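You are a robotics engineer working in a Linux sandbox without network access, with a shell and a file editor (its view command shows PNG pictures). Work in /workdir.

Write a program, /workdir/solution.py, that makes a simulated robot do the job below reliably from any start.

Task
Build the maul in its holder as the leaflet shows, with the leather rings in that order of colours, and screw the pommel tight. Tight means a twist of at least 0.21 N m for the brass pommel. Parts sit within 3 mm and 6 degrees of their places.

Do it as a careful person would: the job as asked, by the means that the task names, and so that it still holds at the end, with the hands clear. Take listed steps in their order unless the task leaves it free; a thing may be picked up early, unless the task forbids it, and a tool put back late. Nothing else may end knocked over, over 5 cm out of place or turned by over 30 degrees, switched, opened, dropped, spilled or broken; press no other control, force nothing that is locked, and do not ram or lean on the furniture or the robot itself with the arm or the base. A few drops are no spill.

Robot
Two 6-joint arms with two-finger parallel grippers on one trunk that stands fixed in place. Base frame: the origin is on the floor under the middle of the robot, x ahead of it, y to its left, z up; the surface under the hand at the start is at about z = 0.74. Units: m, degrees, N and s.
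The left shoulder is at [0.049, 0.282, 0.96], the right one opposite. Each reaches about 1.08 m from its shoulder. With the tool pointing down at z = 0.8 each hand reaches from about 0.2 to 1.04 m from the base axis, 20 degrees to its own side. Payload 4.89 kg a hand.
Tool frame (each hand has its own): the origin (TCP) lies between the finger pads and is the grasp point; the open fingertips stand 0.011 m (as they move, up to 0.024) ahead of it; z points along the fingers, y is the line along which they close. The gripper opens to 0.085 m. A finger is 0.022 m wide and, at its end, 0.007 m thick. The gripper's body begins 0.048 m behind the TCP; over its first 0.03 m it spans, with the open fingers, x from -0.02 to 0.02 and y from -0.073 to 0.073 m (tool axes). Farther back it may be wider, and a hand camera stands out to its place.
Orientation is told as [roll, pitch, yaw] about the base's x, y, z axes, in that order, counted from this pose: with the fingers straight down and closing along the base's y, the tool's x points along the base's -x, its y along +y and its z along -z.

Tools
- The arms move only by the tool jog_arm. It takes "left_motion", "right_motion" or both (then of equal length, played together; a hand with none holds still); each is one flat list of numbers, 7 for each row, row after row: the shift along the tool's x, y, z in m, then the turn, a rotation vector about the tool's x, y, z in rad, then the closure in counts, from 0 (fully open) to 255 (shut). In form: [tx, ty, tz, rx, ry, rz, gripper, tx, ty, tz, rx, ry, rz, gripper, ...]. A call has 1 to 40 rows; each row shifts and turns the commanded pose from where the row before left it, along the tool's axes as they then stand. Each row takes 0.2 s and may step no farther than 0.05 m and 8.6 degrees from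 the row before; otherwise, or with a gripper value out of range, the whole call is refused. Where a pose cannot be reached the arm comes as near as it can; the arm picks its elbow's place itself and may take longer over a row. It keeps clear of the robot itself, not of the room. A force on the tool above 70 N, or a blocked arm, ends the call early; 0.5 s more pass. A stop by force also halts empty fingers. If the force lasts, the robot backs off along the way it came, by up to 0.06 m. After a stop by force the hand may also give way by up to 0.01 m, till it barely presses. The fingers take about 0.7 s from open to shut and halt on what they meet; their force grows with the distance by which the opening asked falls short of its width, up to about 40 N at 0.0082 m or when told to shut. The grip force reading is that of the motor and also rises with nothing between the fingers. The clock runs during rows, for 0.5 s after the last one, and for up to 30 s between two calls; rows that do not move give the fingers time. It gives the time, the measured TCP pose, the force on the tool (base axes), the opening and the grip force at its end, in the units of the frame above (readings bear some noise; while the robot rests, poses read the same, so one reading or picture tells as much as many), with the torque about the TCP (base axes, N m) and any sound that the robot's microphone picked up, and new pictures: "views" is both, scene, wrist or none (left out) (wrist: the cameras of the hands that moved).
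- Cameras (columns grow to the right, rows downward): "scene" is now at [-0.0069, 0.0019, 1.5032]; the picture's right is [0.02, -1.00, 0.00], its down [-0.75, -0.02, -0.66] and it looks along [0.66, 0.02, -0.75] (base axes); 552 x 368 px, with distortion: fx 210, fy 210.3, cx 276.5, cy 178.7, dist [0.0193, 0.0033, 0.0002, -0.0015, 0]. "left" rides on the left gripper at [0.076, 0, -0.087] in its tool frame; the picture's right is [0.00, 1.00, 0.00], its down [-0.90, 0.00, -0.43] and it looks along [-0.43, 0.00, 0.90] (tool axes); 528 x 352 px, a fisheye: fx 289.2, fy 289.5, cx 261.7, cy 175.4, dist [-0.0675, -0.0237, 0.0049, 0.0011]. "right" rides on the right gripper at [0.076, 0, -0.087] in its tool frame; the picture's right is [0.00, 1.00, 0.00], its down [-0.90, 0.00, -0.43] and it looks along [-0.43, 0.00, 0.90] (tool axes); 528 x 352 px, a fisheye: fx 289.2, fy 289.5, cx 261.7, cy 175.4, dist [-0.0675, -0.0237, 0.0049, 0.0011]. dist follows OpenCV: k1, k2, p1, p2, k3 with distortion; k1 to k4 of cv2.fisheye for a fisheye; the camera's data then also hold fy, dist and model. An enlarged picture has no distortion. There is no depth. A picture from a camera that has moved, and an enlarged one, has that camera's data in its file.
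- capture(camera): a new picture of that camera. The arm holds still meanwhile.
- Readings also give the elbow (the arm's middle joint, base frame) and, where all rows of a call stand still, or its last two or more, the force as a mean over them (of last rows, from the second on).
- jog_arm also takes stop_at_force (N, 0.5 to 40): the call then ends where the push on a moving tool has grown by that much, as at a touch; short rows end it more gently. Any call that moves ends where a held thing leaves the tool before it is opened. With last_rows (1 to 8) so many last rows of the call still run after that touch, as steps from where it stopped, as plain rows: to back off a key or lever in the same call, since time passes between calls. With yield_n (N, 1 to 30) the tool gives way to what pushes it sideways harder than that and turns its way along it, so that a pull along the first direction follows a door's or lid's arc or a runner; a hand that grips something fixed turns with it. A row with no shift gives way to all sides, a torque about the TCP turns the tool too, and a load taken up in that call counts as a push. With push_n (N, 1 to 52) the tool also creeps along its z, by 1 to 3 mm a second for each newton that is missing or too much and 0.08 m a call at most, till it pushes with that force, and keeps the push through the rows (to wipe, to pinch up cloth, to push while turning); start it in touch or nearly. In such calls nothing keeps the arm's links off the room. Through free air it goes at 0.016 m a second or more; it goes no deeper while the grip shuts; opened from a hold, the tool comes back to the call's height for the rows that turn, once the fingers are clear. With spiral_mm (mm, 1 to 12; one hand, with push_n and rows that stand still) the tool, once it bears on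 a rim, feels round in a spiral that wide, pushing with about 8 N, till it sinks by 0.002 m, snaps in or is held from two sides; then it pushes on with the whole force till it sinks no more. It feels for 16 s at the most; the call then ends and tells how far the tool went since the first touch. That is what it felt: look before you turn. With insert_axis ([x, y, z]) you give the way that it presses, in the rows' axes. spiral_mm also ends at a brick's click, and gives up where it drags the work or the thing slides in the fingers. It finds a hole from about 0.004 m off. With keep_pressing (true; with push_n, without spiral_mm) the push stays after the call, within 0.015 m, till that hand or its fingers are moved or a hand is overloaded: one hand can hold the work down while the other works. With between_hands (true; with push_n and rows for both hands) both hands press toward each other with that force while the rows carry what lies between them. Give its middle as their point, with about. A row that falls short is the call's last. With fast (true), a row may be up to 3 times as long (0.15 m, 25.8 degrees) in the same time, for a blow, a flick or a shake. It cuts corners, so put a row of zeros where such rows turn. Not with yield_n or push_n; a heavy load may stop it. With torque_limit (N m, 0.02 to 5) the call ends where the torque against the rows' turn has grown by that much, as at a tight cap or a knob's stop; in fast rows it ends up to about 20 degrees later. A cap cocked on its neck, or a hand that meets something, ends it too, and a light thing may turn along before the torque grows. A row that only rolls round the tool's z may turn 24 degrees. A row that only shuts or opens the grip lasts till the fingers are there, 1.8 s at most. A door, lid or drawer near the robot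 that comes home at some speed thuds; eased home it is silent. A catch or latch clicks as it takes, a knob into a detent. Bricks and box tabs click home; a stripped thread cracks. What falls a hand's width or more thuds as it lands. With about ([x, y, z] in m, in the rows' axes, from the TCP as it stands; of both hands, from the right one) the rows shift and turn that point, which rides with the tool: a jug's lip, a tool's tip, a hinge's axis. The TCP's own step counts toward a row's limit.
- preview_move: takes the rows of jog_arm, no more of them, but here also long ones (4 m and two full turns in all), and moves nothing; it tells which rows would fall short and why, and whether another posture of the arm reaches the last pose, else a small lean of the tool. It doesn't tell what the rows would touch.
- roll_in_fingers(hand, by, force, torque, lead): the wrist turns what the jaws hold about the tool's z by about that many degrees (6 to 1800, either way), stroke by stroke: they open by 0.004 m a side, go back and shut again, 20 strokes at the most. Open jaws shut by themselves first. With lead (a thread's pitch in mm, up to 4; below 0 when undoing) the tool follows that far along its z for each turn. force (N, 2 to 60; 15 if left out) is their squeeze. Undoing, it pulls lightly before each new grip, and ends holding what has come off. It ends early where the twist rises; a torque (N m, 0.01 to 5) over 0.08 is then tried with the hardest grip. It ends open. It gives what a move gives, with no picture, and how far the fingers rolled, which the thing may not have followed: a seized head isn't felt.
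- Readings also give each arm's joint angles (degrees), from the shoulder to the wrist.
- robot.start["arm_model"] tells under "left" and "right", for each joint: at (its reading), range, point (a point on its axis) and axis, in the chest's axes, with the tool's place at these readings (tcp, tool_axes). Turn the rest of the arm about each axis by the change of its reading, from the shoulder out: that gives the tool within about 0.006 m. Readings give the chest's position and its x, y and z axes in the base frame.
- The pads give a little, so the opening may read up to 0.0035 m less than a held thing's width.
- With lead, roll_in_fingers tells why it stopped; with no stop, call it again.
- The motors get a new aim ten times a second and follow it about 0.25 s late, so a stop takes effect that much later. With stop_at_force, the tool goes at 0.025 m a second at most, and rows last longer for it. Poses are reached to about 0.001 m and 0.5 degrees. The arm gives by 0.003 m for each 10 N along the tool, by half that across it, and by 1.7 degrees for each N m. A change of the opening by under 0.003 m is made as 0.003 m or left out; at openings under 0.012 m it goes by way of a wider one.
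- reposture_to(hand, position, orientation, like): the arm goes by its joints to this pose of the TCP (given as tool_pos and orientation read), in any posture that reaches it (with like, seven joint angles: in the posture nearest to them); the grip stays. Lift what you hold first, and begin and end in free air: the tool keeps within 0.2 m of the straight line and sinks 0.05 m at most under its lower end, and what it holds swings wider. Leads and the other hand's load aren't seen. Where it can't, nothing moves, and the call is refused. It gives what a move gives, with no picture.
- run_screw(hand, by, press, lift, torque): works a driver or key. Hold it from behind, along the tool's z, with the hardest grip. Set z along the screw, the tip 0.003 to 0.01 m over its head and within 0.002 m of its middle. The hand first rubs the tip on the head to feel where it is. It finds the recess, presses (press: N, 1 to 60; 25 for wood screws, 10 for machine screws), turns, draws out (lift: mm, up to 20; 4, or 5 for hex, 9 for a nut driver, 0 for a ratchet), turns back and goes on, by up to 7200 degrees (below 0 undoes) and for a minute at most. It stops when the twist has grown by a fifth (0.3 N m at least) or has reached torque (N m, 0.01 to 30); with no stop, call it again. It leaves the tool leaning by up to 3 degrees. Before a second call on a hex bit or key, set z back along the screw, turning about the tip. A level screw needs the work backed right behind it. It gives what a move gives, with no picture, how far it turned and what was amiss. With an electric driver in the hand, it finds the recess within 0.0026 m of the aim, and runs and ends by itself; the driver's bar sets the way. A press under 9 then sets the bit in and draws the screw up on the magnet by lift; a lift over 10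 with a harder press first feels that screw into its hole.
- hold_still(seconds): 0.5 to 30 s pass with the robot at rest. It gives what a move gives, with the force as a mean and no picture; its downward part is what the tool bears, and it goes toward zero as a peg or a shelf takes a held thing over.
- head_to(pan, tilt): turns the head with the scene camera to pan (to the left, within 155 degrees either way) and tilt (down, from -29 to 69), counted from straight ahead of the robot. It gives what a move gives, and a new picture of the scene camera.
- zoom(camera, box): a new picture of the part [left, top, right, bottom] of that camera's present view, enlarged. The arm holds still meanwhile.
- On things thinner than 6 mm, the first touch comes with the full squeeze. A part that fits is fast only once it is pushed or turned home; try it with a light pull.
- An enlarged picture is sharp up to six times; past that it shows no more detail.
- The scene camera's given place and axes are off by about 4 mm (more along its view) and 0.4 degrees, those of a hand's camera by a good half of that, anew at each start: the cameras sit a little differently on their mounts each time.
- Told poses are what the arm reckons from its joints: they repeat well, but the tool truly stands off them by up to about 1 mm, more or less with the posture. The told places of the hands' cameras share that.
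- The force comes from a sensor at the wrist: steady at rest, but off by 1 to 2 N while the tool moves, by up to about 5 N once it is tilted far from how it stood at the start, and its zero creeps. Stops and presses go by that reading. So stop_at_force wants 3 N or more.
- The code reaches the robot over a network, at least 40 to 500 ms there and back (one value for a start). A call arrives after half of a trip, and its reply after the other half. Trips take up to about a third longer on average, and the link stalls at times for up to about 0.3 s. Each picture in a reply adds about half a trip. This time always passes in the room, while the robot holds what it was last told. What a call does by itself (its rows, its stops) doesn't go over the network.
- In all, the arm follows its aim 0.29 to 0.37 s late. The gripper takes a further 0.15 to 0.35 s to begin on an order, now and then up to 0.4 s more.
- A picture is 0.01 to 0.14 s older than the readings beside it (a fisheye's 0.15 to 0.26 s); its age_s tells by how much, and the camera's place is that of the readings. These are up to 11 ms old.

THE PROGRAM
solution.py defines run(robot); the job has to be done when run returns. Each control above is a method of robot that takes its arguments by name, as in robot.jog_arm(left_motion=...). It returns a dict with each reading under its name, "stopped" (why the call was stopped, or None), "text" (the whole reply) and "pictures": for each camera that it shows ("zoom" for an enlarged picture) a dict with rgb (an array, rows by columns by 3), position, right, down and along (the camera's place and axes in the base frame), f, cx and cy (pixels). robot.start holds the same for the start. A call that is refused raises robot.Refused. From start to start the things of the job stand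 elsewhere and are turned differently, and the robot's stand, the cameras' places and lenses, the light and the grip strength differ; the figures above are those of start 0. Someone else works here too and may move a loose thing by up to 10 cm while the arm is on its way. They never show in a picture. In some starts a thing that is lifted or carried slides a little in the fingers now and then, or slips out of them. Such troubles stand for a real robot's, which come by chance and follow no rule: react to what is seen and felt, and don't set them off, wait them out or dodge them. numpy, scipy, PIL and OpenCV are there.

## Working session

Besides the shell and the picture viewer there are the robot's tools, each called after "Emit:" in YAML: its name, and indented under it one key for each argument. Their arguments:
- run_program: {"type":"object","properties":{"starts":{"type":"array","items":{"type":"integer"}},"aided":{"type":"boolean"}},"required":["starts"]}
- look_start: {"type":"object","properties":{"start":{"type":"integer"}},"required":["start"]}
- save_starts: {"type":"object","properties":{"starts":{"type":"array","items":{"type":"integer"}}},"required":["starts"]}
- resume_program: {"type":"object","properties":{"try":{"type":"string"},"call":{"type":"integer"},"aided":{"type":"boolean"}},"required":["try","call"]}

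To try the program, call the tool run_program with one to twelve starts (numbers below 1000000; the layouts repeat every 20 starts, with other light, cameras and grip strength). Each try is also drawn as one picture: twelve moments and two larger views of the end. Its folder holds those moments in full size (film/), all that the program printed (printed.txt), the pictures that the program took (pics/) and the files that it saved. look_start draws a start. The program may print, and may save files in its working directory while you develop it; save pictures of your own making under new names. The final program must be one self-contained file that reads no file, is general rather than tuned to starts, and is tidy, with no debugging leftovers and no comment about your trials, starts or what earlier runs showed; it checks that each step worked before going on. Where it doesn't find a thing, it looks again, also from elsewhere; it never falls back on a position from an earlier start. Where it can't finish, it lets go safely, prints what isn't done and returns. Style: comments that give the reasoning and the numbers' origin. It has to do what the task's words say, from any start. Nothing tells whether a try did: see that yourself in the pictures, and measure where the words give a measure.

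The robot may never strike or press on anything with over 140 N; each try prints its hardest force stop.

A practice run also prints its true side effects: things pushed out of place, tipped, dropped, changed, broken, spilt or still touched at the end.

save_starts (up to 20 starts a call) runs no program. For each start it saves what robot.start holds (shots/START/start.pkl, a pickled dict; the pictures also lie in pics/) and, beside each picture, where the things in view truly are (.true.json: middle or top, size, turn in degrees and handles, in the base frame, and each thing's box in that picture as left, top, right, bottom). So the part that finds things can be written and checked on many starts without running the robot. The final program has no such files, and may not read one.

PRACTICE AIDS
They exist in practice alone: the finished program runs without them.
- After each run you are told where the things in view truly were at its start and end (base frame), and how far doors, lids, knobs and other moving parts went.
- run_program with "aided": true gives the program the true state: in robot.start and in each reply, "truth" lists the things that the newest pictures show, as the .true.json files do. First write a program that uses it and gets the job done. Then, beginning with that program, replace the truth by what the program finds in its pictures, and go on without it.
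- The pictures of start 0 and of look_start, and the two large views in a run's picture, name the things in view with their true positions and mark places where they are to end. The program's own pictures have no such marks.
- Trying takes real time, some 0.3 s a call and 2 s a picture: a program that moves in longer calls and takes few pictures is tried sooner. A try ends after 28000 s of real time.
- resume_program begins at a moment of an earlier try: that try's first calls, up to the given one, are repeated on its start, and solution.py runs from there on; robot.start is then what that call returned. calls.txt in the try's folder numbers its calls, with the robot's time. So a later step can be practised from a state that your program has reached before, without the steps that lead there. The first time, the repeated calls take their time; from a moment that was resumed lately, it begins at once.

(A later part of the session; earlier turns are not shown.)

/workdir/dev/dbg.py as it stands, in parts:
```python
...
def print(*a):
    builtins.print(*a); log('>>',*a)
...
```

Emit:
run_program:
  starts: [80,90,91,92,93,94,95,96,97,98,99]

```text
start 80: the program ran to its end; ended at 1063 s after 361 calls; force stops 0; side effects: none; picture: runs/067_start80/film.png
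truly, at the start (base frame, m): core rod middle [0.671, 0.141, 0.84], turned -3.0 degrees; maul head middle [0.557, 0.194, 0.771], turned -12.0 degrees; brass ferrule middle [0.684, -0.113, 0.746], turned 171.0 degrees; leather ring middle [0.607, -0.087, 0.745], turned -33.0 degrees; leather ring middle [0.525, -0.035, 0.745], turned -28.0 degrees; leather ring middle [0.587, -0.174, 0.745], turned -97.0 degrees; leather ring middle [0.64, 0.242, 0.745], turned 89.0 degrees; leather ring middle [0.75, -0.012, 0.745], turned -103.0 degrees; leather ring middle [0.465, 0.081, 0.745], turned -145.0 degrees; leather ring middle [0.739, -0.236, 0.745], turned -126.0 degrees; leather ring middle [0.659, -0.257, 0.745], turned 123.0 degrees; leather ring middle [0.488, 0.218, 0.745], turned 24.0 degrees; brass pommel middle [0.648, -0.189, 0.752], turned 16.0 degrees; pony jaw middle [0.558, -0.389, 0.831], turned -90.0 degrees; silver concho middle [0.705, 0.332, 0.762], turned 90.0 degrees; pony jaw middle [0.48, -0.389, 0.831], turned -90.0 degrees
truly, at the end (base frame, m): core rod middle [0.65, 0.03, 0.852], turned -32.0 degrees; maul head middle [0.65, 0.03, 0.796], turned -28.0 degrees; brass ferrule middle [0.65, 0.03, 0.833], turned 145.0 degrees; leather ring middle [0.65, 0.03, 0.932], turned -103.0 degrees; leather ring middle [0.65, 0.03, 0.855], turned -55.0 degrees; leather ring middle [0.65, 0.03, 0.866], turned -19.0 degrees; leather ring middle [0.65, 0.03, 0.877], turned 62.0 degrees; leather ring middle [0.65, 0.03, 0.888], turned -108.0 degrees; leather ring middle [0.65, 0.03, 0.899], turned 171.0 degrees; leather ring middle [0.65, 0.03, 0.921], turned 145.0 degrees; leather ring middle [0.65, 0.031, 0.91], turned 71.0 degrees; leather ring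 middle [0.65, 0.03, 0.844], turned -3.0 degrees; brass pommel middle [0.65, 0.03, 0.949], turned -61.0 degrees; pony jaw middle [0.558, -0.389, 0.831], turned -90.0 degrees; pony jaw middle [0.48, -0.389, 0.831], turned -90.0 degrees; spacer block middle [0.402, -0.395, 0.793], turned -90.0 degrees
The pommel bears a twist of 0.26 N m at rest.
The maul is built and its pommel is tight.

start 90: the program ran to its end; ended at 904 s after 329 calls; force stops 0; side effects: none; picture: runs/067_start90/film.png
truly, at the start (base frame, m): core rod middle [0.697, -0.114, 0.84], turned 105.0 degrees; maul head middle [0.617, 0.295, 0.771], turned -142.0 degrees; brass ferrule middle [0.48, -0.189, 0.746], turned 80.0 degrees; leather ring middle [0.515, -0.034, 0.745], turned -43.0 degrees; leather ring middle [0.554, -0.136, 0.745], turned 65.0 degrees; leather ring middle [0.666, 0.18, 0.745], turned -125.0 degrees; leather ring middle [0.556, 0.172, 0.745], turned 8.0 degrees; leather ring middle [0.373, -0.014, 0.745], turned 65.0 degrees; leather ring middle [0.471, 0.233, 0.745], turned -3.0 degrees; leather ring middle [0.385, -0.091, 0.745], turned 170.0 degrees; leather ring middle [0.476, 0.088, 0.745], turned -151.0 degrees; leather ring middle [0.717, 0.043, 0.745], turned -138.0 degrees; brass pommel middle [0.403, -0.148, 0.752], turned 159.0 degrees; pony jaw middle [0.508, -0.339, 0.831], turned -90.0 degrees; pony jaw middle [0.43, -0.339, 0.831], turned -90.0 degrees; jaw rack middle [0.43, -0.345, 0.752], turned -90.0 degrees
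truly, at the end (base frame, m): core rod middle [0.6, 0.08, 0.852], turned 88.0 degrees; maul head middle [0.6, 0.08, 0.796], turned -142.0 degrees; brass ferrule middle [0.6, 0.08, 0.833], turned 57.0 degrees; leather ring middle [0.6, 0.08, 0.844], turned -67.0 degrees; leather ring middle [0.6, 0.08, 0.921], turned -6.0 degrees; leather ring middle [0.6, 0.08, 0.866], turned -127.0 degrees; leather ring middle [0.6, 0.08, 0.899], turned -31.0 degrees; leather ring middle [0.6, 0.08, 0.888], turned 18.0 degrees; leather ring middle [0.6, 0.08, 0.877], turned -12.0 degrees; leather ring middle [0.6, 0.08, 0.91], turned 108.0 degrees; leather ring middle [0.6, 0.081, 0.855], turned -176.0 degrees; leather ring middle [0.6, 0.08, 0.932], turned 160.0 degrees; brass pommel middle [0.6, 0.08, 0.949], turned 67.0 degrees; pony jaw middle [0.508, -0.339, 0.831], turned -90.0 degrees; pony jaw middle [0.43, -0.339, 0.831], turned -90.0 degrees; spacer block middle [0.352, -0.345, 0.793], turned -90.0 degrees
The pommel bears a twist of 0.26 N m at rest.
The maul is built and its pommel is tight.

start 91: the program ran to its end; ended at 861 s after 318 calls; force stops 0; side effects: none; picture: runs/067_start91/film.png
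truly, at the start (base frame, m): core rod middle [0.662, 0.213, 0.84], turned -94.0 degrees; maul head middle [0.705, -0.073, 0.771], turned 116.0 degrees; brass ferrule middle [0.607, -0.133, 0.746], turned 119.0 degrees; leather ring middle [0.463, -0.219, 0.745], turned -94.0 degrees; leather ring middle [0.54, -0.104, 0.745], turned -129.0 degrees; leather ring middle [0.509, 0.035, 0.745], turned -178.0 degrees; leather ring middle [0.726, 0.25, 0.745], turned -112.0 degrees; leather ring middle [0.577, -0.042, 0.745], turned 177.0 degrees; leather ring middle [0.427, 0.202, 0.745], turned 21.0 degrees; leather ring middle [0.774, 0.121, 0.745], turned 157.0 degrees; leather ring middle [0.421, -0.164, 0.745], turned 73.0 degrees; leather ring middle [0.578, 0.299, 0.745], turned -178.0 degrees; brass pommel middle [0.787, 0.012, 0.752], turned 3.0 degrees; pony jaw middle [0.558, -0.339, 0.831], turned -90.0 degrees; pony jaw middle [0.48, -0.339, 0.831], turned -90.0 degrees; jaw rack middle [0.48, -0.345, 0.752], turned -90.0 degrees
truly, at the end (base frame, m): core rod middle [0.65, 0.08, 0.852], turned -92.0 degrees; maul head middle [0.65, 0.08, 0.796], turned 103.0 degrees; brass ferrule middle [0.65, 0.08, 0.833], turned 103.0 degrees; leather ring middle [0.65, 0.08, 0.932], turned -160.0 degrees; leather ring middle [0.65, 0.08, 0.91], turned 165.0 degrees; leather ring middle [0.65, 0.08, 0.866], turned 139.0 degrees; leather ring middle [0.65, 0.08, 0.877], turned -161.0 degrees; leather ring middle [0.65, 0.08, 0.888], turned 123.0 degrees; leather ring middle [0.65, 0.08, 0.899], turned -39.0 degrees; leather ring middle [0.65, 0.08, 0.855], turned 121.0 degrees; leather ring middle [0.65, 0.08, 0.921], turned -1.0 degrees; leather ring middle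 [0.65, 0.08, 0.844], turned 153.0 degrees; brass pommel middle [0.65, 0.08, 0.949], turned -103.0 degrees; pony jaw middle [0.558, -0.339, 0.831], turned -90.0 degrees; pony jaw middle [0.48, -0.339, 0.831], turned -90.0 degrees; spacer block middle [0.402, -0.345, 0.793], turned -90.0 degrees
The pommel bears a twist of 0.27 N m at rest.
The maul is built and its pommel is tight.

start 92: the program ran to its end; ended at 820 s after 300 calls; force stops 0; side effects: none; picture: runs/067_start92/film.png
truly, at the start (base frame, m): core rod middle [0.435, -0.149, 0.84], turned -125.0 degrees; maul head middle [0.514, 0.37, 0.771], turned -75.0 degrees; brass ferrule middle [0.572, -0.113, 0.746], turned 161.0 degrees; leather ring middle [0.724, -0.034, 0.745], turned 114.0 degrees; leather ring middle [0.444, 0.051, 0.745], turned 33.0 degrees; leather ring middle [0.445, 0.149, 0.745], turned -98.0 degrees; leather ring middle [0.513, 0.07, 0.745], turned -38.0 degrees; leather ring middle [0.63, -0.005, 0.745], turned 87.0 degrees; leather ring middle [0.501, 0.213, 0.745], turned 40.0 degrees; leather ring middle [0.369, 0.004, 0.745], turned -61.0 degrees; leather ring middle [0.59, 0.269, 0.745], turned -44.0 degrees; leather ring middle [0.672, 0.367, 0.745], turned -126.0 degrees; brass pommel middle [0.717, 0.182, 0.752], turned -111.0 degrees; pony jaw middle [0.508, -0.289, 0.831], turned -90.0 degrees; pony jaw middle [0.43, -0.289, 0.831], turned -90.0 degrees; jaw rack middle [0.43, -0.295, 0.752], turned -90.0 degrees
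truly, at the end (base frame, m): core rod middle [0.6, 0.13, 0.852], turned -92.0 degrees; maul head middle [0.6, 0.13, 0.796], turned -82.0 degrees; brass ferrule middle [0.6, 0.13, 0.833], turned 144.0 degrees; leather ring middle [0.6, 0.13, 0.932], turned 127.0 degrees; leather ring middle [0.6, 0.13, 0.91], turned -19.0 degrees; leather ring middle [0.6, 0.13, 0.866], turned -130.0 degrees; leather ring middle [0.6, 0.13, 0.899], turned -82.0 degrees; leather ring middle [0.6, 0.13, 0.888], turned 43.0 degrees; leather ring middle [0.6, 0.13, 0.877], turned 3.0 degrees; leather ring middle [0.6, 0.13, 0.921], turned -117.0 degrees; leather ring middle [0.6, 0.13, 0.855], turned -70.0 degrees; leather ring middle [0.6, 0.13, 0.844], turned 108.0 degrees; brass pommel middle [0.6, 0.13, 0.949], turned 148.0 degrees; pony jaw middle [0.508, -0.289, 0.831], turned -90.0 degrees; pony jaw middle [0.43, -0.289, 0.831], turned -90.0 degrees; stitching pony leaflet middle [0.699, -0.545, 0.873], turned -90.0 degrees
The pommel bears a twist of 0.25 N m at rest.
The maul is built and its pommel is tight.

start 93: the program ran to its end; ended at 983 s after 355 calls; force stops 0; side effects: none; picture: runs/067_start93/film.png
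truly, at the start (base frame, m): core rod middle [0.454, -0.12, 0.84], turned -109.0 degrees; maul head middle [0.707, 0.235, 0.771], turned -30.0 degrees; brass ferrule middle [0.852, -0.124, 0.746], turned 79.0 degrees; leather ring middle [0.471, -0.21, 0.745], turned 156.0 degrees; leather ring middle [0.528, -0.083, 0.745], turned 60.0 degrees; leather ring middle [0.74, -0.01, 0.745], turned 46.0 degrees; leather ring middle [0.424, 0.154, 0.745], turned -87.0 degrees; leather ring middle [0.738, 0.151, 0.745], turned 17.0 degrees; leather ring middle [0.481, 0.059, 0.745], turned 160.0 degrees; leather ring middle [0.737, -0.175, 0.745], turned 130.0 degrees; leather ring middle [0.525, 0.158, 0.745], turned -125.0 degrees; leather ring middle [0.605, 0.243, 0.745], turned 68.0 degrees; brass pommel middle [0.679, -0.096, 0.752], turned -53.0 degrees; pony jaw middle [0.48, -0.339, 0.831], turned -90.0 degrees; pony jaw middle [0.558, -0.339, 0.831], turned -90.0 degrees; spacer block middle [0.402, -0.345, 0.793], turned -90.0 degrees
truly, at the end (base frame, m): core rod middle [0.65, 0.08, 0.852], turned -92.0 degrees; maul head middle [0.65, 0.08, 0.796], turned -43.0 degrees; brass ferrule middle [0.65, 0.08, 0.833], turned -13.0 degrees; leather ring middle [0.65, 0.08, 0.932], turned 73.0 degrees; leather ring middle [0.65, 0.08, 0.866], turned 20.0 degrees; leather ring middle [0.65, 0.08, 0.91], turned 9.0 degrees; leather ring middle [0.65, 0.08, 0.877], turned -134.0 degrees; leather ring middle [0.65, 0.08, 0.888], turned 38.0 degrees; leather ring middle [0.65, 0.08, 0.899], turned 101.0 degrees; leather ring middle [0.65, 0.08, 0.921], turned 54.0 degrees; leather ring middle [0.65, 0.08, 0.855], turned -154.0 degrees; leather ring middle [0.65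, 0.08, 0.844], turned 42.0 degrees; brass pommel middle [0.65, 0.08, 0.949], turned -153.0 degrees; pony jaw middle [0.558, -0.339, 0.831], turned -90.0 degrees; pony jaw middle [0.48, -0.339, 0.831], turned -90.0 degrees; spacer block middle [0.402, -0.345, 0.793], turned -90.0 degrees
Step 5, brown ring: the left arm fell short: stopped in row 7 (left hand): the held thing left the tool; the commanded pose is now the measured one.
Step 9, red ring: the red ring is no longer where it was seen.
The pommel bears a twist of 0.26 N m at rest.
The maul is built and its pommel is tight.

start 94: the program ran to its end; ended at 1128 s after 373 calls; force stops 0; side effects: none; picture: runs/067_start94/film.png
truly, at the start (base frame, m): core rod middle [0.727, 0.113, 0.84], turned 156.0 degrees; maul head middle [0.713, 0.269, 0.771], turned -58.0 degrees; brass ferrule middle [0.552, -0.09, 0.746], turned -152.0 degrees; leather ring middle [0.58, 0.313, 0.745], turned -66.0 degrees; leather ring middle [0.441, 0.302, 0.745], turned 89.0 degrees; leather ring middle [0.501, 0.085, 0.745], turned 159.0 degrees; leather ring middle [0.574, 0.031, 0.745], turned -172.0 degrees; leather ring middle [0.477, -0.024, 0.745], turned -108.0 degrees; leather ring middle [0.497, 0.297, 0.745], turned 78.0 degrees; leather ring middle [0.545, -0.187, 0.745], turned 110.0 degrees; leather ring middle [0.42, 0.042, 0.745], turned 144.0 degrees; leather ring middle [0.419, 0.194, 0.745], turned -55.0 degrees; brass pommel middle [0.63, -0.04, 0.752], turned -146.0 degrees; pony jaw middle [0.508, -0.289, 0.831], turned -90.0 degrees; silver concho middle [0.655, 0.432, 0.762], turned 90.0 degrees; pony jaw middle [0.43, -0.289, 0.831], turned -90.0 degrees
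truly, at the end (base frame, m): core rod middle [0.6, 0.13, 0.852], turned 148.0 degrees; maul head middle [0.6, 0.13, 0.796], turned -73.0 degrees; brass ferrule middle [0.6, 0.13, 0.833], turned -170.0 degrees; leather ring middle [0.6, 0.13, 0.844], turned -86.0 degrees; leather ring middle [0.6, 0.13, 0.855], turned 10.0 degrees; leather ring middle [0.6, 0.13, 0.91], turned 98.0 degrees; leather ring middle [0.6, 0.13, 0.899], turned 105.0 degrees; leather ring middle [0.6, 0.13, 0.888], turned -159.0 degrees; leather ring middle [0.6, 0.13, 0.877], turned 41.0 degrees; leather ring middle [0.6, 0.13, 0.921], turned 101.0 degrees; leather ring middle [0.6, 0.13, 0.866], turned 115.0 degrees; leather ring middle [0.6, 0.13, 0.932], turned -135.0 degrees; brass pommel middle [0.6, 0.13, 0.949], turned 115.0 degrees; pony jaw middle [0.508, -0.289, 0.831], turned -90.0 degrees; pony jaw middle [0.43, -0.289, 0.831], turned -90.0 degrees; stitching pony leaflet middle [0.699, -0.545, 0.873], turned -90.0 degrees
Step 2, head: the left arm fell short: stopped in row 3 (left hand): the held thing left the tool; the commanded pose is now the measured one.
Step 2, head: the head is no longer where it was seen.
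Step 13, pommel: the right arm fell short: stopped in row 5 (right hand): the held thing left the tool; the commanded pose is now the measured one.
The pommel bears a twist of 0.26 N m at rest.
The maul is built and its pommel is tight.

start 95: the program ran to its end; ended at 892 s after 329 calls; force stops 0; side effects: none; picture: runs/067_start95/film.png
truly, at the start (base frame, m): core rod middle [0.521, -0.052, 0.84], turned -8.0 degrees; maul head middle [0.758, 0.213, 0.771], turned 79.0 degrees; brass ferrule middle [0.587, -0.253, 0.746], turned 155.0 degrees; leather ring middle [0.394, -0.06, 0.745], turned 55.0 degrees; leather ring middle [0.438, 0.182, 0.745], turned 21.0 degrees; leather ring middle [0.681, 0.026, 0.745], turned -40.0 degrees; leather ring middle [0.548, 0.104, 0.745], turned -67.0 degrees; leather ring middle [0.518, -0.285, 0.745], turned 24.0 degrees; leather ring middle [0.632, 0.127, 0.745], turned 174.0 degrees; leather ring middle [0.644, -0.134, 0.745], turned -167.0 degrees; leather ring middle [0.467, -0.168, 0.745], turned 53.0 degrees; leather ring middle [0.49, 0.038, 0.745], turned 122.0 degrees; brass pommel middle [0.57, -0.164, 0.752], turned -141.0 degrees; pony jaw middle [0.508, -0.439, 0.831], turned -90.0 degrees; pony jaw middle [0.43, -0.439, 0.831], turned -90.0 degrees; silver concho middle [0.655, 0.282, 0.762], turned 90.0 degrees
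truly, at the end (base frame, m): core rod middle [0.6, -0.02, 0.852], turned -32.0 degrees; maul head middle [0.6, -0.02, 0.796], turned 22.0 degrees; brass ferrule middle [0.6, -0.02, 0.833], turned 112.0 degrees; leather ring middle [0.6, -0.02, 0.844], turned 35.0 degrees; leather ring middle [0.6, -0.019, 0.855], turned 2.0 degrees; leather ring middle [0.6, -0.02, 0.921], turned -152.0 degrees; leather ring middle [0.6, -0.02, 0.899], turned -115.0 degrees; leather ring middle [0.6, -0.02, 0.888], turned -17.0 degrees; leather ring middle [0.6, -0.02, 0.877], turned 139.0 degrees; leather ring middle [0.6, -0.02, 0.91], turned 123.0 degrees; leather ring middle [0.6, -0.019, 0.866], turned 86.0 degrees; leather ring middle [0.6, -0.02, 0.932], turned 50.0 degrees; brass pommel middle [0.6, -0.02, 0.949], turned 126.0 degrees; pony jaw middle [0.508, -0.439, 0.831], turned -90.0 degrees; pony jaw middle [0.43, -0.439, 0.831], turned -90.0 degrees; spacer block middle [0.352, -0.445, 0.793], turned -90.0 degrees
Step 3, ferrule: the ferrule is no longer where it was seen.
Step 11, brown ring: the grip missed the brown ring.
The pommel bears a twist of 0.26 N m at rest.
The maul is built and its pommel is tight.

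start 96: the program ran to its end; ended at 1138 s after 352 calls; force stops 0; side effects: none; picture: runs/067_start96/film.png
truly, at the start (base frame, m): core rod middle [0.612, -0.14, 0.84], turned 40.0 degrees; maul head middle [0.581, 0.154, 0.771], turned -135.0 degrees; brass ferrule middle [0.672, 0.185, 0.746], turned 161.0 degrees; leather ring middle [0.697, -0.075, 0.745], turned -130.0 degrees; leather ring middle [0.434, -0.082, 0.745], turned 92.0 degrees; leather ring middle [0.491, 0.096, 0.745], turned 38.0 degrees; leather ring middle [0.622, 0.249, 0.745], turned 87.0 degrees; leather ring middle [0.645, -0.253, 0.745], turned 12.0 degrees; leather ring middle [0.418, 0.008, 0.745], turned -6.0 degrees; leather ring middle [0.517, -0.015, 0.745], turned -77.0 degrees; leather ring middle [0.729, 0.007, 0.745], turned -157.0 degrees; leather ring middle [0.784, 0.252, 0.745], turned 105.0 degrees; brass pommel middle [0.756, -0.152, 0.752], turned -21.0 degrees; pony jaw middle [0.558, -0.389, 0.831], turned -90.0 degrees; pony jaw middle [0.48, -0.389, 0.831], turned -90.0 degrees; spacer block middle [0.402, -0.395, 0.793], turned -90.0 degrees
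truly, at the end (base frame, m): core rod middle [0.65, 0.03, 0.852], turned 28.0 degrees; maul head middle [0.65, 0.03, 0.796], turned -147.0 degrees; brass ferrule middle [0.65, 0.03, 0.833], turned 146.0 degrees; leather ring middle [0.65, 0.03, 0.932], turned 123.0 degrees; leather ring middle [0.65, 0.03, 0.91], turned 27.0 degrees; leather ring middle [0.65, 0.03, 0.855], turned 4.0 degrees; leather ring middle [0.65, 0.03, 0.877], turned 42.0 degrees; leather ring middle [0.65, 0.03, 0.888], turned 93.0 degrees; leather ring middle [0.65, 0.03, 0.899], turned -64.0 degrees; leather ring middle [0.65, 0.03, 0.866], turned -116.0 degrees; leather ring middle [0.65, 0.03, 0.921], turned 163.0 degrees; leather ring middle [0.65, 0.03, 0.844], turned 35.0 degrees; brass pommel middle [0.65, 0.03, 0.949], turned -117.0 degrees; pony jaw middle [0.48, -0.389, 0.831], turned -90.0 degrees; pony jaw middle [0.558, -0.389, 0.831], turned -90.0 degrees; spacer block middle [0.402, -0.395, 0.793], turned -90.0 degrees
The pommel bears a twist of 0.25 N m at rest.
The maul is built and its pommel is tight.

start 97: the program ran to its end; ended at 1376 s after 431 calls; force stops 0; side effects: none; picture: runs/067_start97/film.png
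truly, at the start (base frame, m): core rod middle [0.803, -0.051, 0.84], turned -115.0 degrees; maul head middle [0.476, -0.001, 0.771], turned -87.0 degrees; brass ferrule middle [0.675, -0.221, 0.746], turned 119.0 degrees; leather ring middle [0.701, -0.059, 0.745], turned 39.0 degrees; leather ring middle [0.827, 0.114, 0.745], turned 97.0 degrees; leather ring middle [0.688, -0.124, 0.745], turned 177.0 degrees; leather ring middle [0.514, -0.109, 0.745], turned 59.0 degrees; leather ring middle [0.599, 0.024, 0.745], turned 44.0 degrees; leather ring middle [0.564, -0.044, 0.745], turned -94.0 degrees; leather ring middle [0.672, 0.227, 0.745], turned 81.0 degrees; leather ring middle [0.74, -0.218, 0.745], turned -28.0 degrees; leather ring middle [0.766, 0.132, 0.745], turned -165.0 degrees; brass pommel middle [0.766, -0.121, 0.752], turned 25.0 degrees; pony jaw middle [0.53, -0.389, 0.831], turned -90.0 degrees; pony jaw middle [0.608, -0.389, 0.831], turned -90.0 degrees; spacer block middle [0.452, -0.395, 0.793], turned -90.0 degrees
truly, at the end (base frame, m): core rod middle [0.7, 0.03, 0.852], turned -92.0 degrees; maul head middle [0.7, 0.03, 0.796], turned -104.0 degrees; brass ferrule middle [0.7, 0.03, 0.833], turned 99.0 degrees; leather ring middle [0.7, 0.03, 0.932], turned -104.0 degrees; leather ring middle [0.7, 0.03, 0.866], turned 46.0 degrees; leather ring middle [0.7, 0.03, 0.91], turned 170.0 degrees; leather ring middle [0.7, 0.03, 0.877], turned 2.0 degrees; leather ring middle [0.7, 0.03, 0.888], turned -66.0 degrees; leather ring middle [0.7, 0.03, 0.899], turned -165.0 degrees; leather ring middle [0.7, 0.03, 0.855], turned 39.0 degrees; leather ring middle [0.7, 0.03, 0.921], turned 23.0 degrees; leather ring middle [0.7, 0.03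, 0.844], turned 176.0 degrees; brass pommel middle [0.7, 0.03, 0.949], turned -93.0 degrees; pony jaw middle [0.53, -0.389, 0.831], turned -90.0 degrees; pony jaw middle [0.608, -0.389, 0.831], turned -90.0 degrees; spacer block middle [0.452, -0.395, 0.793], turned -90.0 degrees
The pommel bears a twist of 0.25 N m at rest.
The maul is built and its pommel is tight.

start 98: the program ran to its end; ended at 1270 s after 432 calls; force stops 0; side effects: none; picture: runs/067_start98/film.png
truly, at the start (base frame, m): core rod middle [0.605, 0.012, 0.84], turned 55.0 degrees; maul head middle [0.8, 0.132, 0.771], turned -77.0 degrees; brass ferrule middle [0.765, -0.195, 0.746], turned -103.0 degrees; leather ring middle [0.77, -0.08, 0.745], turned -175.0 degrees; leather ring middle [0.805, 0.05, 0.745], turned -20.0 degrees; leather ring middle [0.532, -0.134, 0.745], turned 62.0 degrees; leather ring middle [0.689, 0.152, 0.745], turned -120.0 degrees; leather ring middle [0.489, -0.244, 0.745], turned -50.0 degrees; leather ring middle [0.563, 0.205, 0.745], turned -34.0 degrees; leather ring middle [0.636, -0.184, 0.745], turned -159.0 degrees; leather ring middle [0.586, 0.086, 0.745], turned -115.0 degrees; leather ring middle [0.772, 0.237, 0.745], turned 95.0 degrees; brass pommel middle [0.683, -0.097, 0.752], turned -102.0 degrees; pony jaw middle [0.608, -0.389, 0.831], turned -90.0 degrees; pony jaw middle [0.53, -0.389, 0.831], turned -90.0 degrees; jaw rack middle [0.53, -0.395, 0.752], turned -90.0 degrees
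truly, at the end (base frame, m): core rod middle [0.7, 0.03, 0.852], turned 28.0 degrees; maul head middle [0.7, 0.03, 0.796], turned -90.0 degrees; brass ferrule middle [0.7, 0.03, 0.833], turned -166.0 degrees; leather ring middle [0.701, 0.03, 0.932], turned 106.0 degrees; leather ring middle [0.7, 0.03, 0.921], turned -121.0 degrees; leather ring middle [0.7, 0.03, 0.866], turned 81.0 degrees; leather ring middle [0.7, 0.03, 0.877], turned -167.0 degrees; leather ring middle [0.7, 0.03, 0.888], turned -24.0 degrees; leather ring middle [0.7, 0.03, 0.899], turned -90.0 degrees; leather ring middle [0.7, 0.03, 0.91], turned 137.0 degrees; leather ring middle [0.7, 0.03, 0.855], turned -151.0 degrees; leather ring middle [0.7, 0.03, 0.844], turned 67.0 degrees; brass pommel middle [0.7, 0.03, 0.949], turned 161.0 degrees; pony jaw middle [0.53, -0.389, 0.831], turned -90.0 degrees; pony jaw middle [0.608, -0.389, 0.831], turned -90.0 degrees; spacer block middle [0.452, -0.395, 0.793], turned -90.0 degrees
Step 3, ferrule: the right arm fell short: stopped in row 3 (right hand): the held thing left the tool; the commanded pose is now the measured one.
Step 9, red ring: the red ring is no longer where it was seen.
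The pommel bears a twist of 0.22 N m at rest.
The maul is built and its pommel is tight.

start 99: the program ran to its end; ended at 845 s after 325 calls; force stops 0; side effects: none; picture: runs/067_start99/film.png
truly, at the start (base frame, m): core rod middle [0.462, -0.102, 0.84], turned 123.0 degrees; maul head middle [0.676, 0.106, 0.771], turned -65.0 degrees; brass ferrule middle [0.555, -0.057, 0.746], turned -29.0 degrees; leather ring middle [0.701, -0.116, 0.745], turned -170.0 degrees; leather ring middle [0.683, 0.183, 0.745], turned -126.0 degrees; leather ring middle [0.532, 0.031, 0.745], turned 44.0 degrees; leather ring middle [0.432, -0.004, 0.745], turned -123.0 degrees; leather ring middle [0.699, -0.211, 0.745], turned 117.0 degrees; leather ring middle [0.432, 0.06, 0.745], turned -156.0 degrees; leather ring middle [0.768, -0.265, 0.745], turned -54.0 degrees; leather ring middle [0.531, -0.152, 0.745], turned -134.0 degrees; leather ring middle [0.449, 0.166, 0.745], turned 12.0 degrees; brass pommel middle [0.389, -0.099, 0.752], turned 172.0 degrees; pony jaw middle [0.558, -0.439, 0.831], turned -90.0 degrees; pony jaw middle [0.48, -0.439, 0.831], turned -90.0 degrees; silver concho middle [0.705, 0.282, 0.762], turned 90.0 degrees
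truly, at the end (base frame, m): core rod middle [0.65, -0.02, 0.852], turned 148.0 degrees; maul head middle [0.651, -0.02, 0.796], turned -74.0 degrees; brass ferrule middle [0.651, -0.02, 0.833], turned 23.0 degrees; leather ring middle [0.65, -0.02, 0.932], turned 55.0 degrees; leather ring middle [0.65, -0.019, 0.855], turned -177.0 degrees; leather ring middle [0.65, -0.019, 0.866], turned 23.0 degrees; leather ring middle [0.65, -0.019, 0.899], turned -168.0 degrees; leather ring middle [0.65, -0.02, 0.888], turned 169.0 degrees; leather ring middle [0.65, -0.019, 0.877], turned -179.0 degrees; leather ring middle [0.65, -0.02, 0.91], turned -110.0 degrees; leather ring middle [0.65, -0.019, 0.921], turned 162.0 degrees; leather ring middle [0.65, -0.02, 0.844], turned -9.0 degrees; brass pommel middle [0.65, -0.02, 0.949], turned 84.0 degrees; pony jaw middle [0.558, -0.439, 0.831], turned -90.0 degrees; pony jaw middle [0.48, -0.439, 0.831], turned -90.0 degrees; spacer block middle [0.402, -0.445, 0.793], turned -90.0 degrees
Step 3, ferrule: the right arm fell short: stopped in row 3 (right hand): the held thing left the tool; the commanded pose is now the measured one.
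The pommel bears a twist of 0.26 N m at rest.
The maul is built and its pommel is tight.
```

```bash
cd /workdir && cmp solution.py dev/final_065.py && echo same; ls runs/067_start98/film; python3 - <<'EOF'
import cv2,glob,numpy as np
ims=[]
for s in [80]+list(range(90,100)):
    im=cv2.imread(f'runs/067_start{s}/film.png'); print(s,im.shape,end='; ')
EOF
echo; tail -150 runs/067_start98/calls.txt | awk '{printf "%s:%s:%s ", $1,$2,substr($4,1,1)}'; echo; cat dev/tw_log.py
```

```text
same
00_0s.png
01_35s.png
02_77s.png
03_127s.png
04_190s.png
05_276s.png
06_407s.png
07_570s.png
08_801s.png
09_939s.png
10_1106s.png
11_1270s.png
80 (1000, 1280, 3); 90 (1000, 1280, 3); 91 (1000, 1280, 3); 92 (1000, 1280, 3); 93 (1000, 1280, 3); 94 (1000, 1280, 3); 95 (1000, 1280, 3); 96 (1000, 1280, 3); 97 (1000, 1280, 3); 98 (1000, 1280, 3); 99 (1000, 1280, 3); 
283:750.2:j 284:758.8:j 285:767.5:j 286:770.5:h 287:772.4:j 288:774.0:j 289:775.1:j 290:776.2:j 291:777.2:j 292:778.3:j 293:786.9:j 294:795.6:j 295:798.7:h 296:800.5:j 297:802.2:j 298:803.4:j 299:804.5:j 300:805.6:j 301:806.6:j 302:815.3:j 303:824.0:j 304:827.0:h 305:829.1:j 306:830.9:j 307:832.0:j 308:833.0:j 309:834.1:j 310:842.8:j 311:851.4:j 312:854.5:h 313:857.5:h 314:860.6:h 315:862.5:j 316:864.3:j 317:865.4:j 318:866.4:j 319:867.5:j 320:868.5:j 321:877.2:j 322:885.9:j 323:888.9:h 324:890.8:j 325:892.7:j 326:893.7:j 327:894.8:j 328:903.5:j 329:912.1:j 330:915.2:h 331:918.2:h 332:921.3:h 333:924.3:h 334:926.0:j 335:927.6:j 336:928.7:j 337:929.8:j 338:930.8:j 339:939.5:j 340:948.1:j 341:951.2:h 342:954.2:h 343:957.3:h 344:960.4:h 345:962.2:j 346:963.9:j 347:965.0:j 348:966.0:j 349:974.7:j 350:983.3:j 351:986.4:h 352:989.4:h 353:992.5:h 354:995.5:h 355:997.4:j 356:999.1:j 357:1000.1:j 358:1001.2:j 359:1009.9:j 360:1018.5:j 361:1021.6:h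 362:1024.6:h 363:1027.7:h 364:1030.7:h 365:1032.6:j 366:1034.2:j 367:1035.3:j 368:1036.4:j 369:1037.4:j 370:1046.1:j 371:1054.7:j 372:1057.8:h 373:1060.8:h 374:1063.9:h 375:1067.0:h 376:1068.8:j 377:1070.5:j 378:1071.5:j 379:1080.2:j 380:1088.9:j 381:1091.9:h 382:1093.8:j 383:1095.4:j 384:1096.5:j 385:1097.5:j 386:1106.2:j 387:1114.9:j 388:1117.9:h 389:1121.0:h 390:1124.0:h 391:1127.1:h 392:1129.1:j 393:1131.0:j 394:1132.1:j 395:1133.1:j 396:1141.8:j 397:1150.4:j 398:1153.5:h 399:1156.6:h 400:1159.6:h 401:1162.7:h 402:1164.5:j 403:1166.2:j 404:1167.5:j 405:1176.2:j 406:1184.8:j 407:1187.9:h 408:1191.0:h 409:1194.0:h 410:1197.1:h 411:1198.9:j 412:1200.6:j 413:1201.7:j 414:1202.7:j 415:1211.4:j 416:1220.0:j 417:1223.1:h 418:1226.1:h 419:1229.2:h 420:1232.2:h 421:1233.9:j 422:1235.6:j 423:1236.6:j 424:1237.7:j 425:1246.3:j 426:1255.0:j 427:1258.0:h 428:1261.1:h 429:1263.3:j 430:1263.4:z 431:1266.8:j 432:1269.9:j 


import time
_t0=time.time()
_press,_tighten,_call=Job.press_on,Job.tighten,Link.call
_log=[]
def _c(self,tool,**k):
    r=_call(self,tool,**k)
    for l in r['text'].split('\n'):
        if 'sound' in l.lower() or 'crack' in l.lower(): print('   HEARD',r.get('time_s'),l[:200])
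    for h in ('left','right'):
        if self.readings[h+'_finger_force']>10 and tool in('jog_arm','hold_still'):
            _log.append(f"{r[h+'_ft_torque'][2]*100:.0f}"+('h' if tool=='hold_still' else 's' if len(k.get(h+'_motion',()))>200 else ''))
    return r
def _p(self,arm):
    _log.clear(); t=_press(self,arm); log=' '.join(_log)
    y=[x['yaw'] for x in self.link.robot.capture(camera=self.other(arm).name).get('truth',[]) if x['name']=='brass pommel']
    print(f"real {time.time()-_t0:.0f} sim {self.link.readings['time_s']:.0f} {arm.name} N {arm.reading('finger_force'):.0f} twist {t:.3f} yaw {y} | {log}",flush=True)
    return t
def _t(self,arm):
    print(f"real {time.time()-_t0:.0f} sim {self.link.readings['time_s']:.0f} begin")
    t=_tighten(self,arm)
    if arm.reading('finger_force')>30:
        print('beyond the goal')
        for _ in range(4): self.press_on(arm)
    _log.clear()
    for _ in range(3): self.link.call('hold_still',seconds=6)
    print('later',*_log)
    return t
Job.press_on,Job.tighten,Link.call=_p,_t,_c
```

View /workdir/runs/067_start98/film.png

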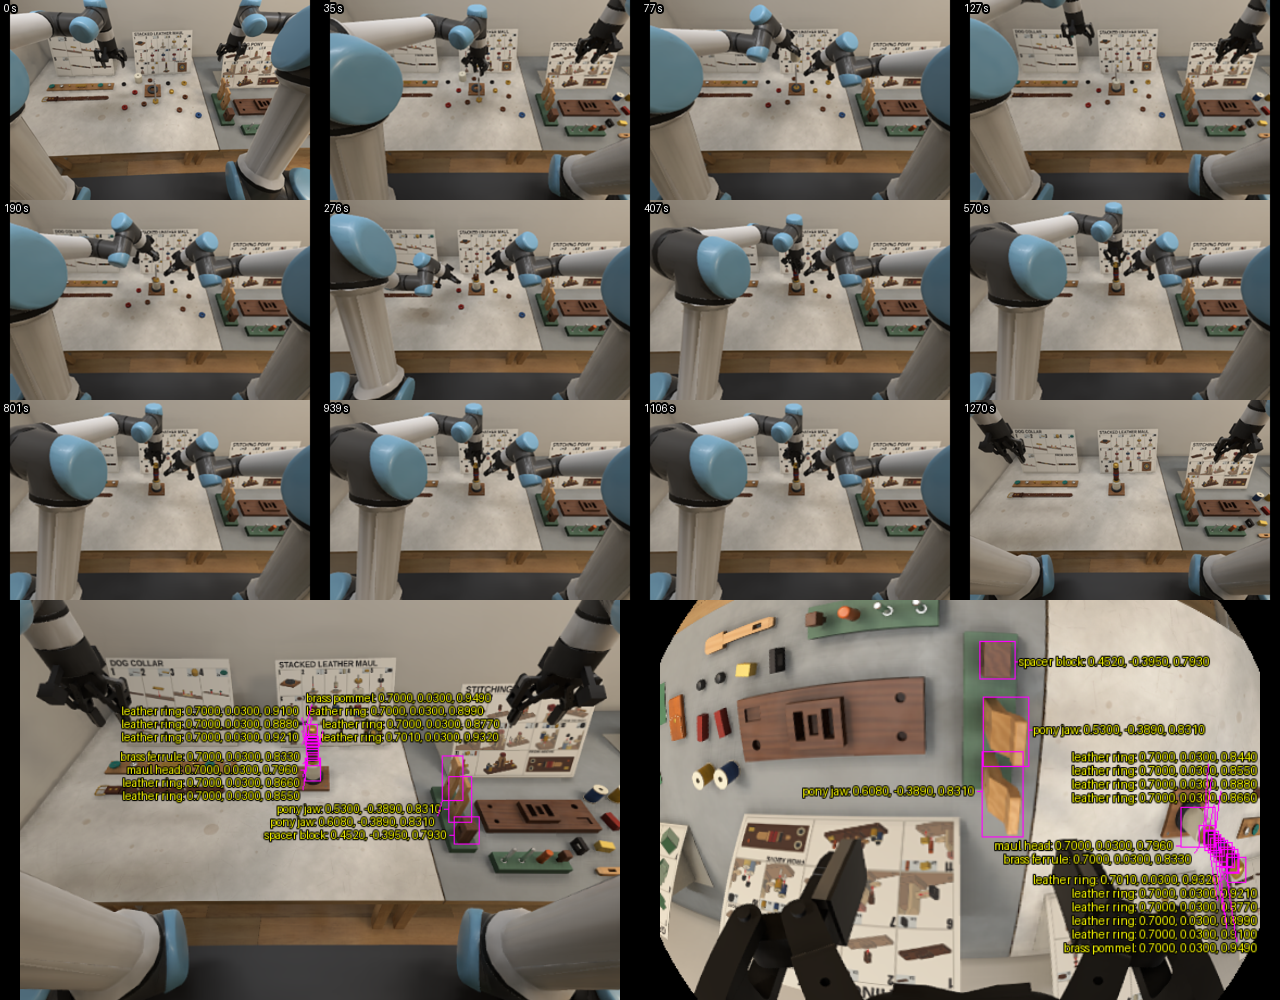

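```bash
cd /workdir && cat dev/tw_065.py; echo ------; cat dev/tw_head.py; echo ------; cat dev/tw_slow.py | head -60; ls -d runs/06*; for d in runs/062_start*; do echo $d; cut -c1-150 $d/printed.txt | tail -14; done 2>/dev/null | head -120
```

```text
import numpy as np
class T:
    def __init__(s,robot):
        s.robot=robot; st=robot.start
        s.h=max(('left','right'),key=lambda h:st[h+'_finger_force']); s.o='left' if s.h=='right' else 'right'; s.z=0; s.a0=None
    def go(s,deg,c=255,still=1,dz=0,**k):
        n=int(abs(deg)/23)+1
        s.r=s.robot.jog_arm(**{s.h+'_motion':[0,0,dz/n,0,0,float(np.radians(deg/n)),c]*n+[0,0,0,0,0,0,c]*still},**k)
        return s.r[s.h+'_ft_torque'][2]-s.z
    def zero(s):
        s.z=0; s.go(0,130,3); a=s.go(0,130); s.go(0,255,3); b=s.go(0,255); s.z=(a+b)/2
    def ang(s):
        t={x['name']:x['yaw'] for x in s.robot.capture(camera=s.o)['truth']}
        a=-t.get('brass pommel',np.nan)
        if s.a0 is None: s.a0=a
        return (a-s.a0+180)%360-180
def run(robot):
    t=T(robot)
    print('hand',t.h,'joints',robot.start[t.h+'_joint angles'])
    print('angle while still held',t.ang())
    t.go(0,130,3); robot.hold_still(seconds=20)
    print('angle 20 s after letting go',t.ang())
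    t.go(-135,130,2)
    t.zero(); print('zero',round(t.z,3),'angle',t.ang(),'width',t.r[t.h+'_grip_width'],'force',t.r[t.h+'_finger_force'])
    for k in range(24):
        a=t.go(2.0); b=t.go(0,255,4)
        print('on ',2*(k+1),'twist',round(a,3),'a second later',round(b,3),'pommel',t.ang(),'width',t.r[t.h+'_grip_width'])
    t.zero(); print('zero',round(t.z,3),'angle',t.ang())
    for k in range(24):
        a=t.go(-2.0)
        print('off',2*(k+1),'twist',round(a,3),'pommel',t.ang(),'width',t.r[t.h+'_grip_width'])
------
import numpy as np
class T:
    def __init__(s,robot):
        s.robot=robot; st=robot.start
        s.h=max(('left','right'),key=lambda h:st[h+'_finger_force']); s.o='left' if s.h=='right' else 'right'; s.z=0; s.a0=None
    def go(s,deg,c=255,still=1,dz=0,**k):
        n=int(abs(deg)/23)+1
        s.r=s.robot.jog_arm(**{s.h+'_motion':[0,0,dz/n,0,0,float(np.radians(deg/n)),c]*n+[0,0,0,0,0,0,c]*still},**k)
        return s.r[s.h+'_ft_torque'][2]-s.z
    def zero(s):
        s.z=0; s.go(0,130,3); a=s.go(0,130); s.go(0,255,3); b=s.go(0,255); s.z=(a+b)/2
    def ang(s):
        t={x['name']:x['yaw'] for x in s.robot.capture(camera=s.o)['truth']}
        a=-t.get('brass pommel',np.nan)
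        if s.a0 is None: s.a0=a
        return (a-s.a0+180)%360-180
------
import numpy as np
class T:
    def __init__(s,robot):
        s.robot=robot; st=robot.start
        s.h=max(('left','right'),key=lambda h:st[h+'_finger_force']); s.o='left' if s.h=='right' else 'right'; s.z=0; s.a0=None
    def go(s,deg,c=255,still=1,dz=0,**k):
        n=int(abs(deg)/23)+1
        s.r=s.robot.jog_arm(**{s.h+'_motion':[0,0,dz/n,0,0,float(np.radians(deg/n)),c]*n+[0,0,0,0,0,0,c]*still},**k)
        return s.r[s.h+'_ft_torque'][2]-s.z
    def zero(s):
        s.z=0; s.go(0,130,3); a=s.go(0,130); s.go(0,255,3); b=s.go(0,255); s.z=(a+b)/2
    def ang(s):
        t={x['name']:x['yaw'] for x in s.robot.capture(camera=s.o)['truth']}
        a=-t.get('brass pommel',np.nan)
        if s.a0 is None: s.a0=a
        return (a-s.a0+180)%360-180
import time
def run(robot):
    t=T(robot); h=t.h
    print('hand',h,'force',robot.start[h+'_finger_force'],t.ang())
    usual=set(robot.start)
    def odd():
        return {k:v for k,v in t.r.items() if k not in usual and 'mean' not in k and 'allow' not in k and k!='truth'} or ''
    def slow(deg,n):
        t.r=robot.jog_arm(**{h+'_motion':[0,0,0,0,0,float(np.radians(deg/n)),255]*n})
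        return f"{t.r[h+'_ft_torque'][2]-t.z:.2f}({t.r[h+'_grip_width']*1000:.1f}){odd()}"
    for cycle in range(5):
        t.z=0; t.go(0,135,1); a=t.go(-10,135); b=t.go(0,255,2); t.z=(a+b)/2
        up=[]
        for _ in range(16):
            up.append(t.go(2))
            if up[-1]>0.008*t.r[h+'_finger_force']: break
        s=[slow(8,40)] if cycle%2==0 else [slow(4,40),slow(4,40)]
        rest=[t.go(0,255,16),t.go(0,255,0)]
        print(cycle,'t',t.r['time_s'],'zero',round(t.z,3),'up',np.round(up,2),'slow',*s,'rest',np.round(rest,2),'angle',t.ang(),odd(),flush=True)
    print('longer',[round(t.go(0,255,24),2) for _ in range(3)])
runs/060_start67
runs/061_start67
runs/062_start26
runs/062_start32
runs/062_start33
runs/062_start51
runs/062_start65
runs/062_start67
runs/063_start70
runs/063_start71
runs/063_start72
runs/063_start73
runs/063_start74
runs/063_start75
runs/063_start76
runs/063_start77
runs/063_start78
runs/063_start79
runs/064_start80
runs/064_start81
runs/064_start82
runs/064_start83
runs/064_start84
runs/064_start85
runs/064_start86
runs/064_start87
runs/064_start88
runs/064_start89
runs/067_start80
runs/067_start90
runs/067_start91
runs/067_start92
runs/067_start93
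runs/067_start94
runs/067_start95
runs/067_start96
runs/067_start97
runs/067_start98
runs/067_start99
runs/062_start26
real 1262 sim 553 begin
real 1750 sim 599 left N 22 twist 0.119 yaw [-64.0] | -2 1 5 9 8 10 11 12 12 13 9 8 8 7 8 2 0 13 15 20 20s 24s 10h
real 2065 sim 630 left N 22 twist 0.130 yaw [-71.0] | -2 6 4 0 -2 13 22 22s 25s 11h
real 2345 sim 658 left N 23 twist 0.164 yaw [-78.0] | -2 2 -1 5 21 24s 19s 14h
real 2624 sim 688 left N 23 twist 0.185 yaw [-84.0] | -2 6 -2 -4 11 27 20s 27s 16h
real 2892 sim 717 left N 23 twist 0.180 yaw [-90.0] | -1 -1 -1 14 26 28s 27s 17h
real 3120 sim 744 left N 23 twist 0.195 yaw [-94.0] | -1 1 0 18 29s 23s 18h
real 3361 sim 772 left N 22 twist 0.190 yaw [-98.0] | 0 0 1 12 32 24s 24s 19h
real 3580 sim 800 left N 22 twist 0.205 yaw [-102.0] | -1 -4 10 30 31s 22s 19h
real 3823 sim 827 left N 23 twist 0.205 yaw [-105.0] | -2 -2 17 34s 23s 18h
real 4146 sim 863 left N 23 twist 0.265 yaw [-108.0] | -1 -1 -2 20 28s 26s 21h 21h 20h 25h
later 21h 19h 18h
The pommel took a twist of 0.27 N m.
The maul is built and its pommel is tight.
runs/062_start32
real 1652 sim 650 left N 21 twist 0.095 yaw [-138.0] | -2 2 3 1 1 3 4 6 5 6 6 8 13 9 13 16 12s 9s 8h
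real 1799 sim 682 left N 21 twist 0.090 yaw [-148.0] | 1 9 6 3 -1 9 18 13s 18s 9h
real 1949 sim 713 left N 21 twist 0.125 yaw [-156.0] | 0 9 7 1 1 14 25 16s 19s 12h
real 2100 sim 744 left N 21 twist 0.140 yaw [-164.0] | 2 7 2 -1 15 23 25s 20s 15h
real 2251 sim 775 left N 21 twist 0.175 yaw [-171.0] | 0 6 2 1 13 25 31s 20s 17h
real 2398 sim 804 left N 20 twist 0.180 yaw [-177.0] | 2 7 2 5 24 32s 23s 19h
real 2540 sim 834 left N 21 twist 0.210 yaw [179.0] | 2 3 1 9 24 27s 26s 22h
real 2723 sim 872 left N 22 twist 0.215 yaw [175.0] | 0 2 3 25 28s 28s 22h 22h 22h 21h
real 2902 sim 910 left N 21 twist 0.225 yaw [172.0] | -1 1 2 23 30s 26s 23h 23h 22h 21h
real 3079 sim 947 left N 21 twist 0.230 yaw [169.0] | -1 2 9 33 31s 25s 23h 22h 22h 22h
real 3247 sim 984 left N 20 twist 0.230 yaw [167.0] | 0 10 27 30s 26s 25h 24h 23h 23h
later 21h 19h 18h
The pommel took a twist of 0.23 N m.
The maul is built and its pommel is tight.
runs/062_start33
real 1720 sim 665 left N 19 twist 0.105 yaw [-95.0] | 1 10 9 4 3 12 18 17s 18s 11h
real 1884 sim 696 left N 20 twist 0.115 yaw [-103.0] | 2 10 5 3 0 15 22 19s 19s 12h
real 2038 sim 725 left N 20 twist 0.145 yaw [-110.0] | 0 4 2 7 21 21s 23s 14h
real 2195 sim 754 left N 20 twist 0.165 yaw [-117.0] | 0 9 4 1 9 23 19s 21s 16h
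real 2346 sim 783 left N 20 twist 0.181 yaw [-122.0] | 1 3 3 7 23 22s 25s 18h
real 2499 sim 812 left N 19 twist 0.200 yaw [-127.0] | -1 3 3 14 25 22s 23s 19h
real 2639 sim 839 left N 20 twist 0.205 yaw [-131.0] | 1 2 2 22 24s 24s 21h
real 2831 sim 876 left N 20 twist 0.200 yaw [-134.0] | -1 2 1 20 25s 24s 21h 21h 20h 19h
real 3014 sim 913 left N 20 twist 0.219 yaw [-138.0] | -1 1 0 21 26s 28s 24h 23h 22h 21h
real 3196 sim 951 left N 20 twist 0.225 yaw [-141.0] | -3 2 7 27 26s 23s 23h 21h 22h 20h
real 3371 sim 986 left N 20 twist 0.246 yaw [-143.0] | -3 2 16 28s 26s 24h 24h 23h 22h
later 20h 19h 18h
The pommel took a twist of 0.25 N m.
The maul is built and its pommel is tight.
runs/062_start51
real 1796 sim 745 left N 45 twist 0.125 yaw [-50.0] | 1 4 7 9 9 11 10 18 10 11 5 9 14 14 17 17 26 23 27 25 29 29 28 33 40 27s 22s 14h
real 1973 sim 778 left N 45 twist 0.180 yaw [-60.0] | 2 19 15 7 16 28 39 27s 21s 19h
real 2149 sim 811 left N 46 twist 0.195 yaw [-69.0] | 1 20 18 6 18 29 42 32s 32s 21h
real 2361 sim 853 left N 45 twist 0.205 yaw [-79.0] | 2 21 11 7 18 36 45 34s 33s 23h 23h 23h 22h
real 2584 sim 894 left N 45 twist 0.240 yaw [-87.0] | 0 22 10 5 22 42 42s 39s 26h 26h 24h 24h
real 2798 sim 935 left N 45 twist 0.271 yaw [-95.0] | 1 23 9 7 22 42 50s 50s 30h 29h 29h 28h
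beyond the goal
real 3009 sim 976 left N 45 twist 0.305 yaw [-102.0] | 1 22 7 6 24 43 46s 44s 33h 32h 31h 31h
real 3211 sim 1018 left N 44 twist 0.330 yaw [-110.0] | 2 20 8 6 32 48 58s 49s 37h 35h 34h 34h
real 3407 sim 1059 left N 45 twist 0.315 yaw [-117.0] | 1 19 8 11 36 59 51s 50s 34h 33h 34h 32h
real 3601 sim 1099 left N 44 twist 0.380 yaw [-123.0] | -1 18 8 19 38 55s 54s 40h 38h 36h 37h
later 37h 34h 35h
The pommel took a twist of 0.27 N m.
The maul is built and its pommel is tight.
runs/062_start65
real 2233 sim 844 right N 21 twist 0.153 yaw [-29.0] | 3 9 2 2 12 22 21s 23s 17h
real 2395 sim 875 right N 21 twist 0.185 yaw [-35.0] | 0 9 3 1 18 26s 22s 18h
real 2558 sim 907 right N 21 twist 0.209 yaw [-41.0] | 1 7 1 2 16 26 22s 27s 21h
real 2708 sim 937 right N 21 twist 0.154 yaw [-46.0] | 3 1 1 12 26 30s 21s 18h
real 2887 sim 971 right N 20 twist 0.200 yaw [-50.0] | 3 4 2 17 29 28s 25s 23h 22h
real 3074 sim 1009 right N 21 twist 0.214 yaw [-53.0] | 1 2 20 33s 27s 23h 23h 22h 22h
real 3268 sim 1048 right N 21 twist 0.220 yaw [-57.0] | 1 2 0 19 28s 26s 24h 23h 22h 22h
real 3458 sim 1087 right N 20 twist 0.215 yaw [-60.0] | 3 2 10 28 27s 26s 25h 25h 24h 24h
real 3627 sim 1122 right N 21 twist 0.205 yaw [-62.0] | 3 3 14 34 33s 25s 24h 23h 22h
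real 3818 sim 1160 right N 21 twist 0.215 yaw [-65.0] | 2 16 31 29s 27s 25h 25h 24h 23h
real 3999 sim 1198 right N 21 twist 0.240 yaw [-67.0] | 2 7 25 29s 27s 26h 25h 25h 25h
later 22h 20h 20h
The pommel took a twist of 0.24 N m.
The maul is built and its pommel is tight.
runs/062_start67
real 2019 sim 611 right N 33 twist 0.155 yaw [86.0] | 1 16 14 8 7 27 23s 33s 16h
real 2348 sim 642 right N 32 twist 0.175 yaw [78.0] | 1 18 16 8 5 30 39s 37s 19h
real 2685 sim 676 right N 32 twist 0.180 yaw [70.0] | 1 18 15 8 18 31 39s 40s 22h 19h
real 2993 sim 710 right N 33 twist 0.210 yaw [63.0] | 1 18 15 7 16 32 43s 44s 24h 22h
real 3358 sim 751 right N 33 twist 0.230 yaw [56.0] | 1 16 8 6 19 42 43s 45s 28h 25h 25h 24h
real 3714 sim 791 right N 33 twist 0.240 yaw [50.0] | 1 17 7 6 30 51s 49s 28h 26h 26h 25h
beyond the goal
real 4039 sim 831 right N 33 twist 0.255 yaw [44.0] | 2 16 6 5 29 51s 50s 31h 28h 29h 27h
real 4348 sim 870 right N 32 twist 0.295 yaw [39.0] | 1 15 7 6 39 47s 46s 33h 31h 30h 30h
real 4652 sim 910 right N 33 twist 0.295 yaw [34.0] | 1 7 5 25 43 49s 43s 33h 30h 31h 30h
real 4974 sim 948 right N 33 twist 0.310 yaw [30.0] | 1 6 6 33 58s 52s 37h 32h 31h 31h
later 30h 28h 28h
The pommel took a twist of 0.24 N m.
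The maul is built and its pommel is tight.
```

Emit:
save_starts:
  starts: [98]

```text
shots/98: start.pkl, pics/000_scene.true.json, pics/000_right.true.json, pics/000_left.true.json
```

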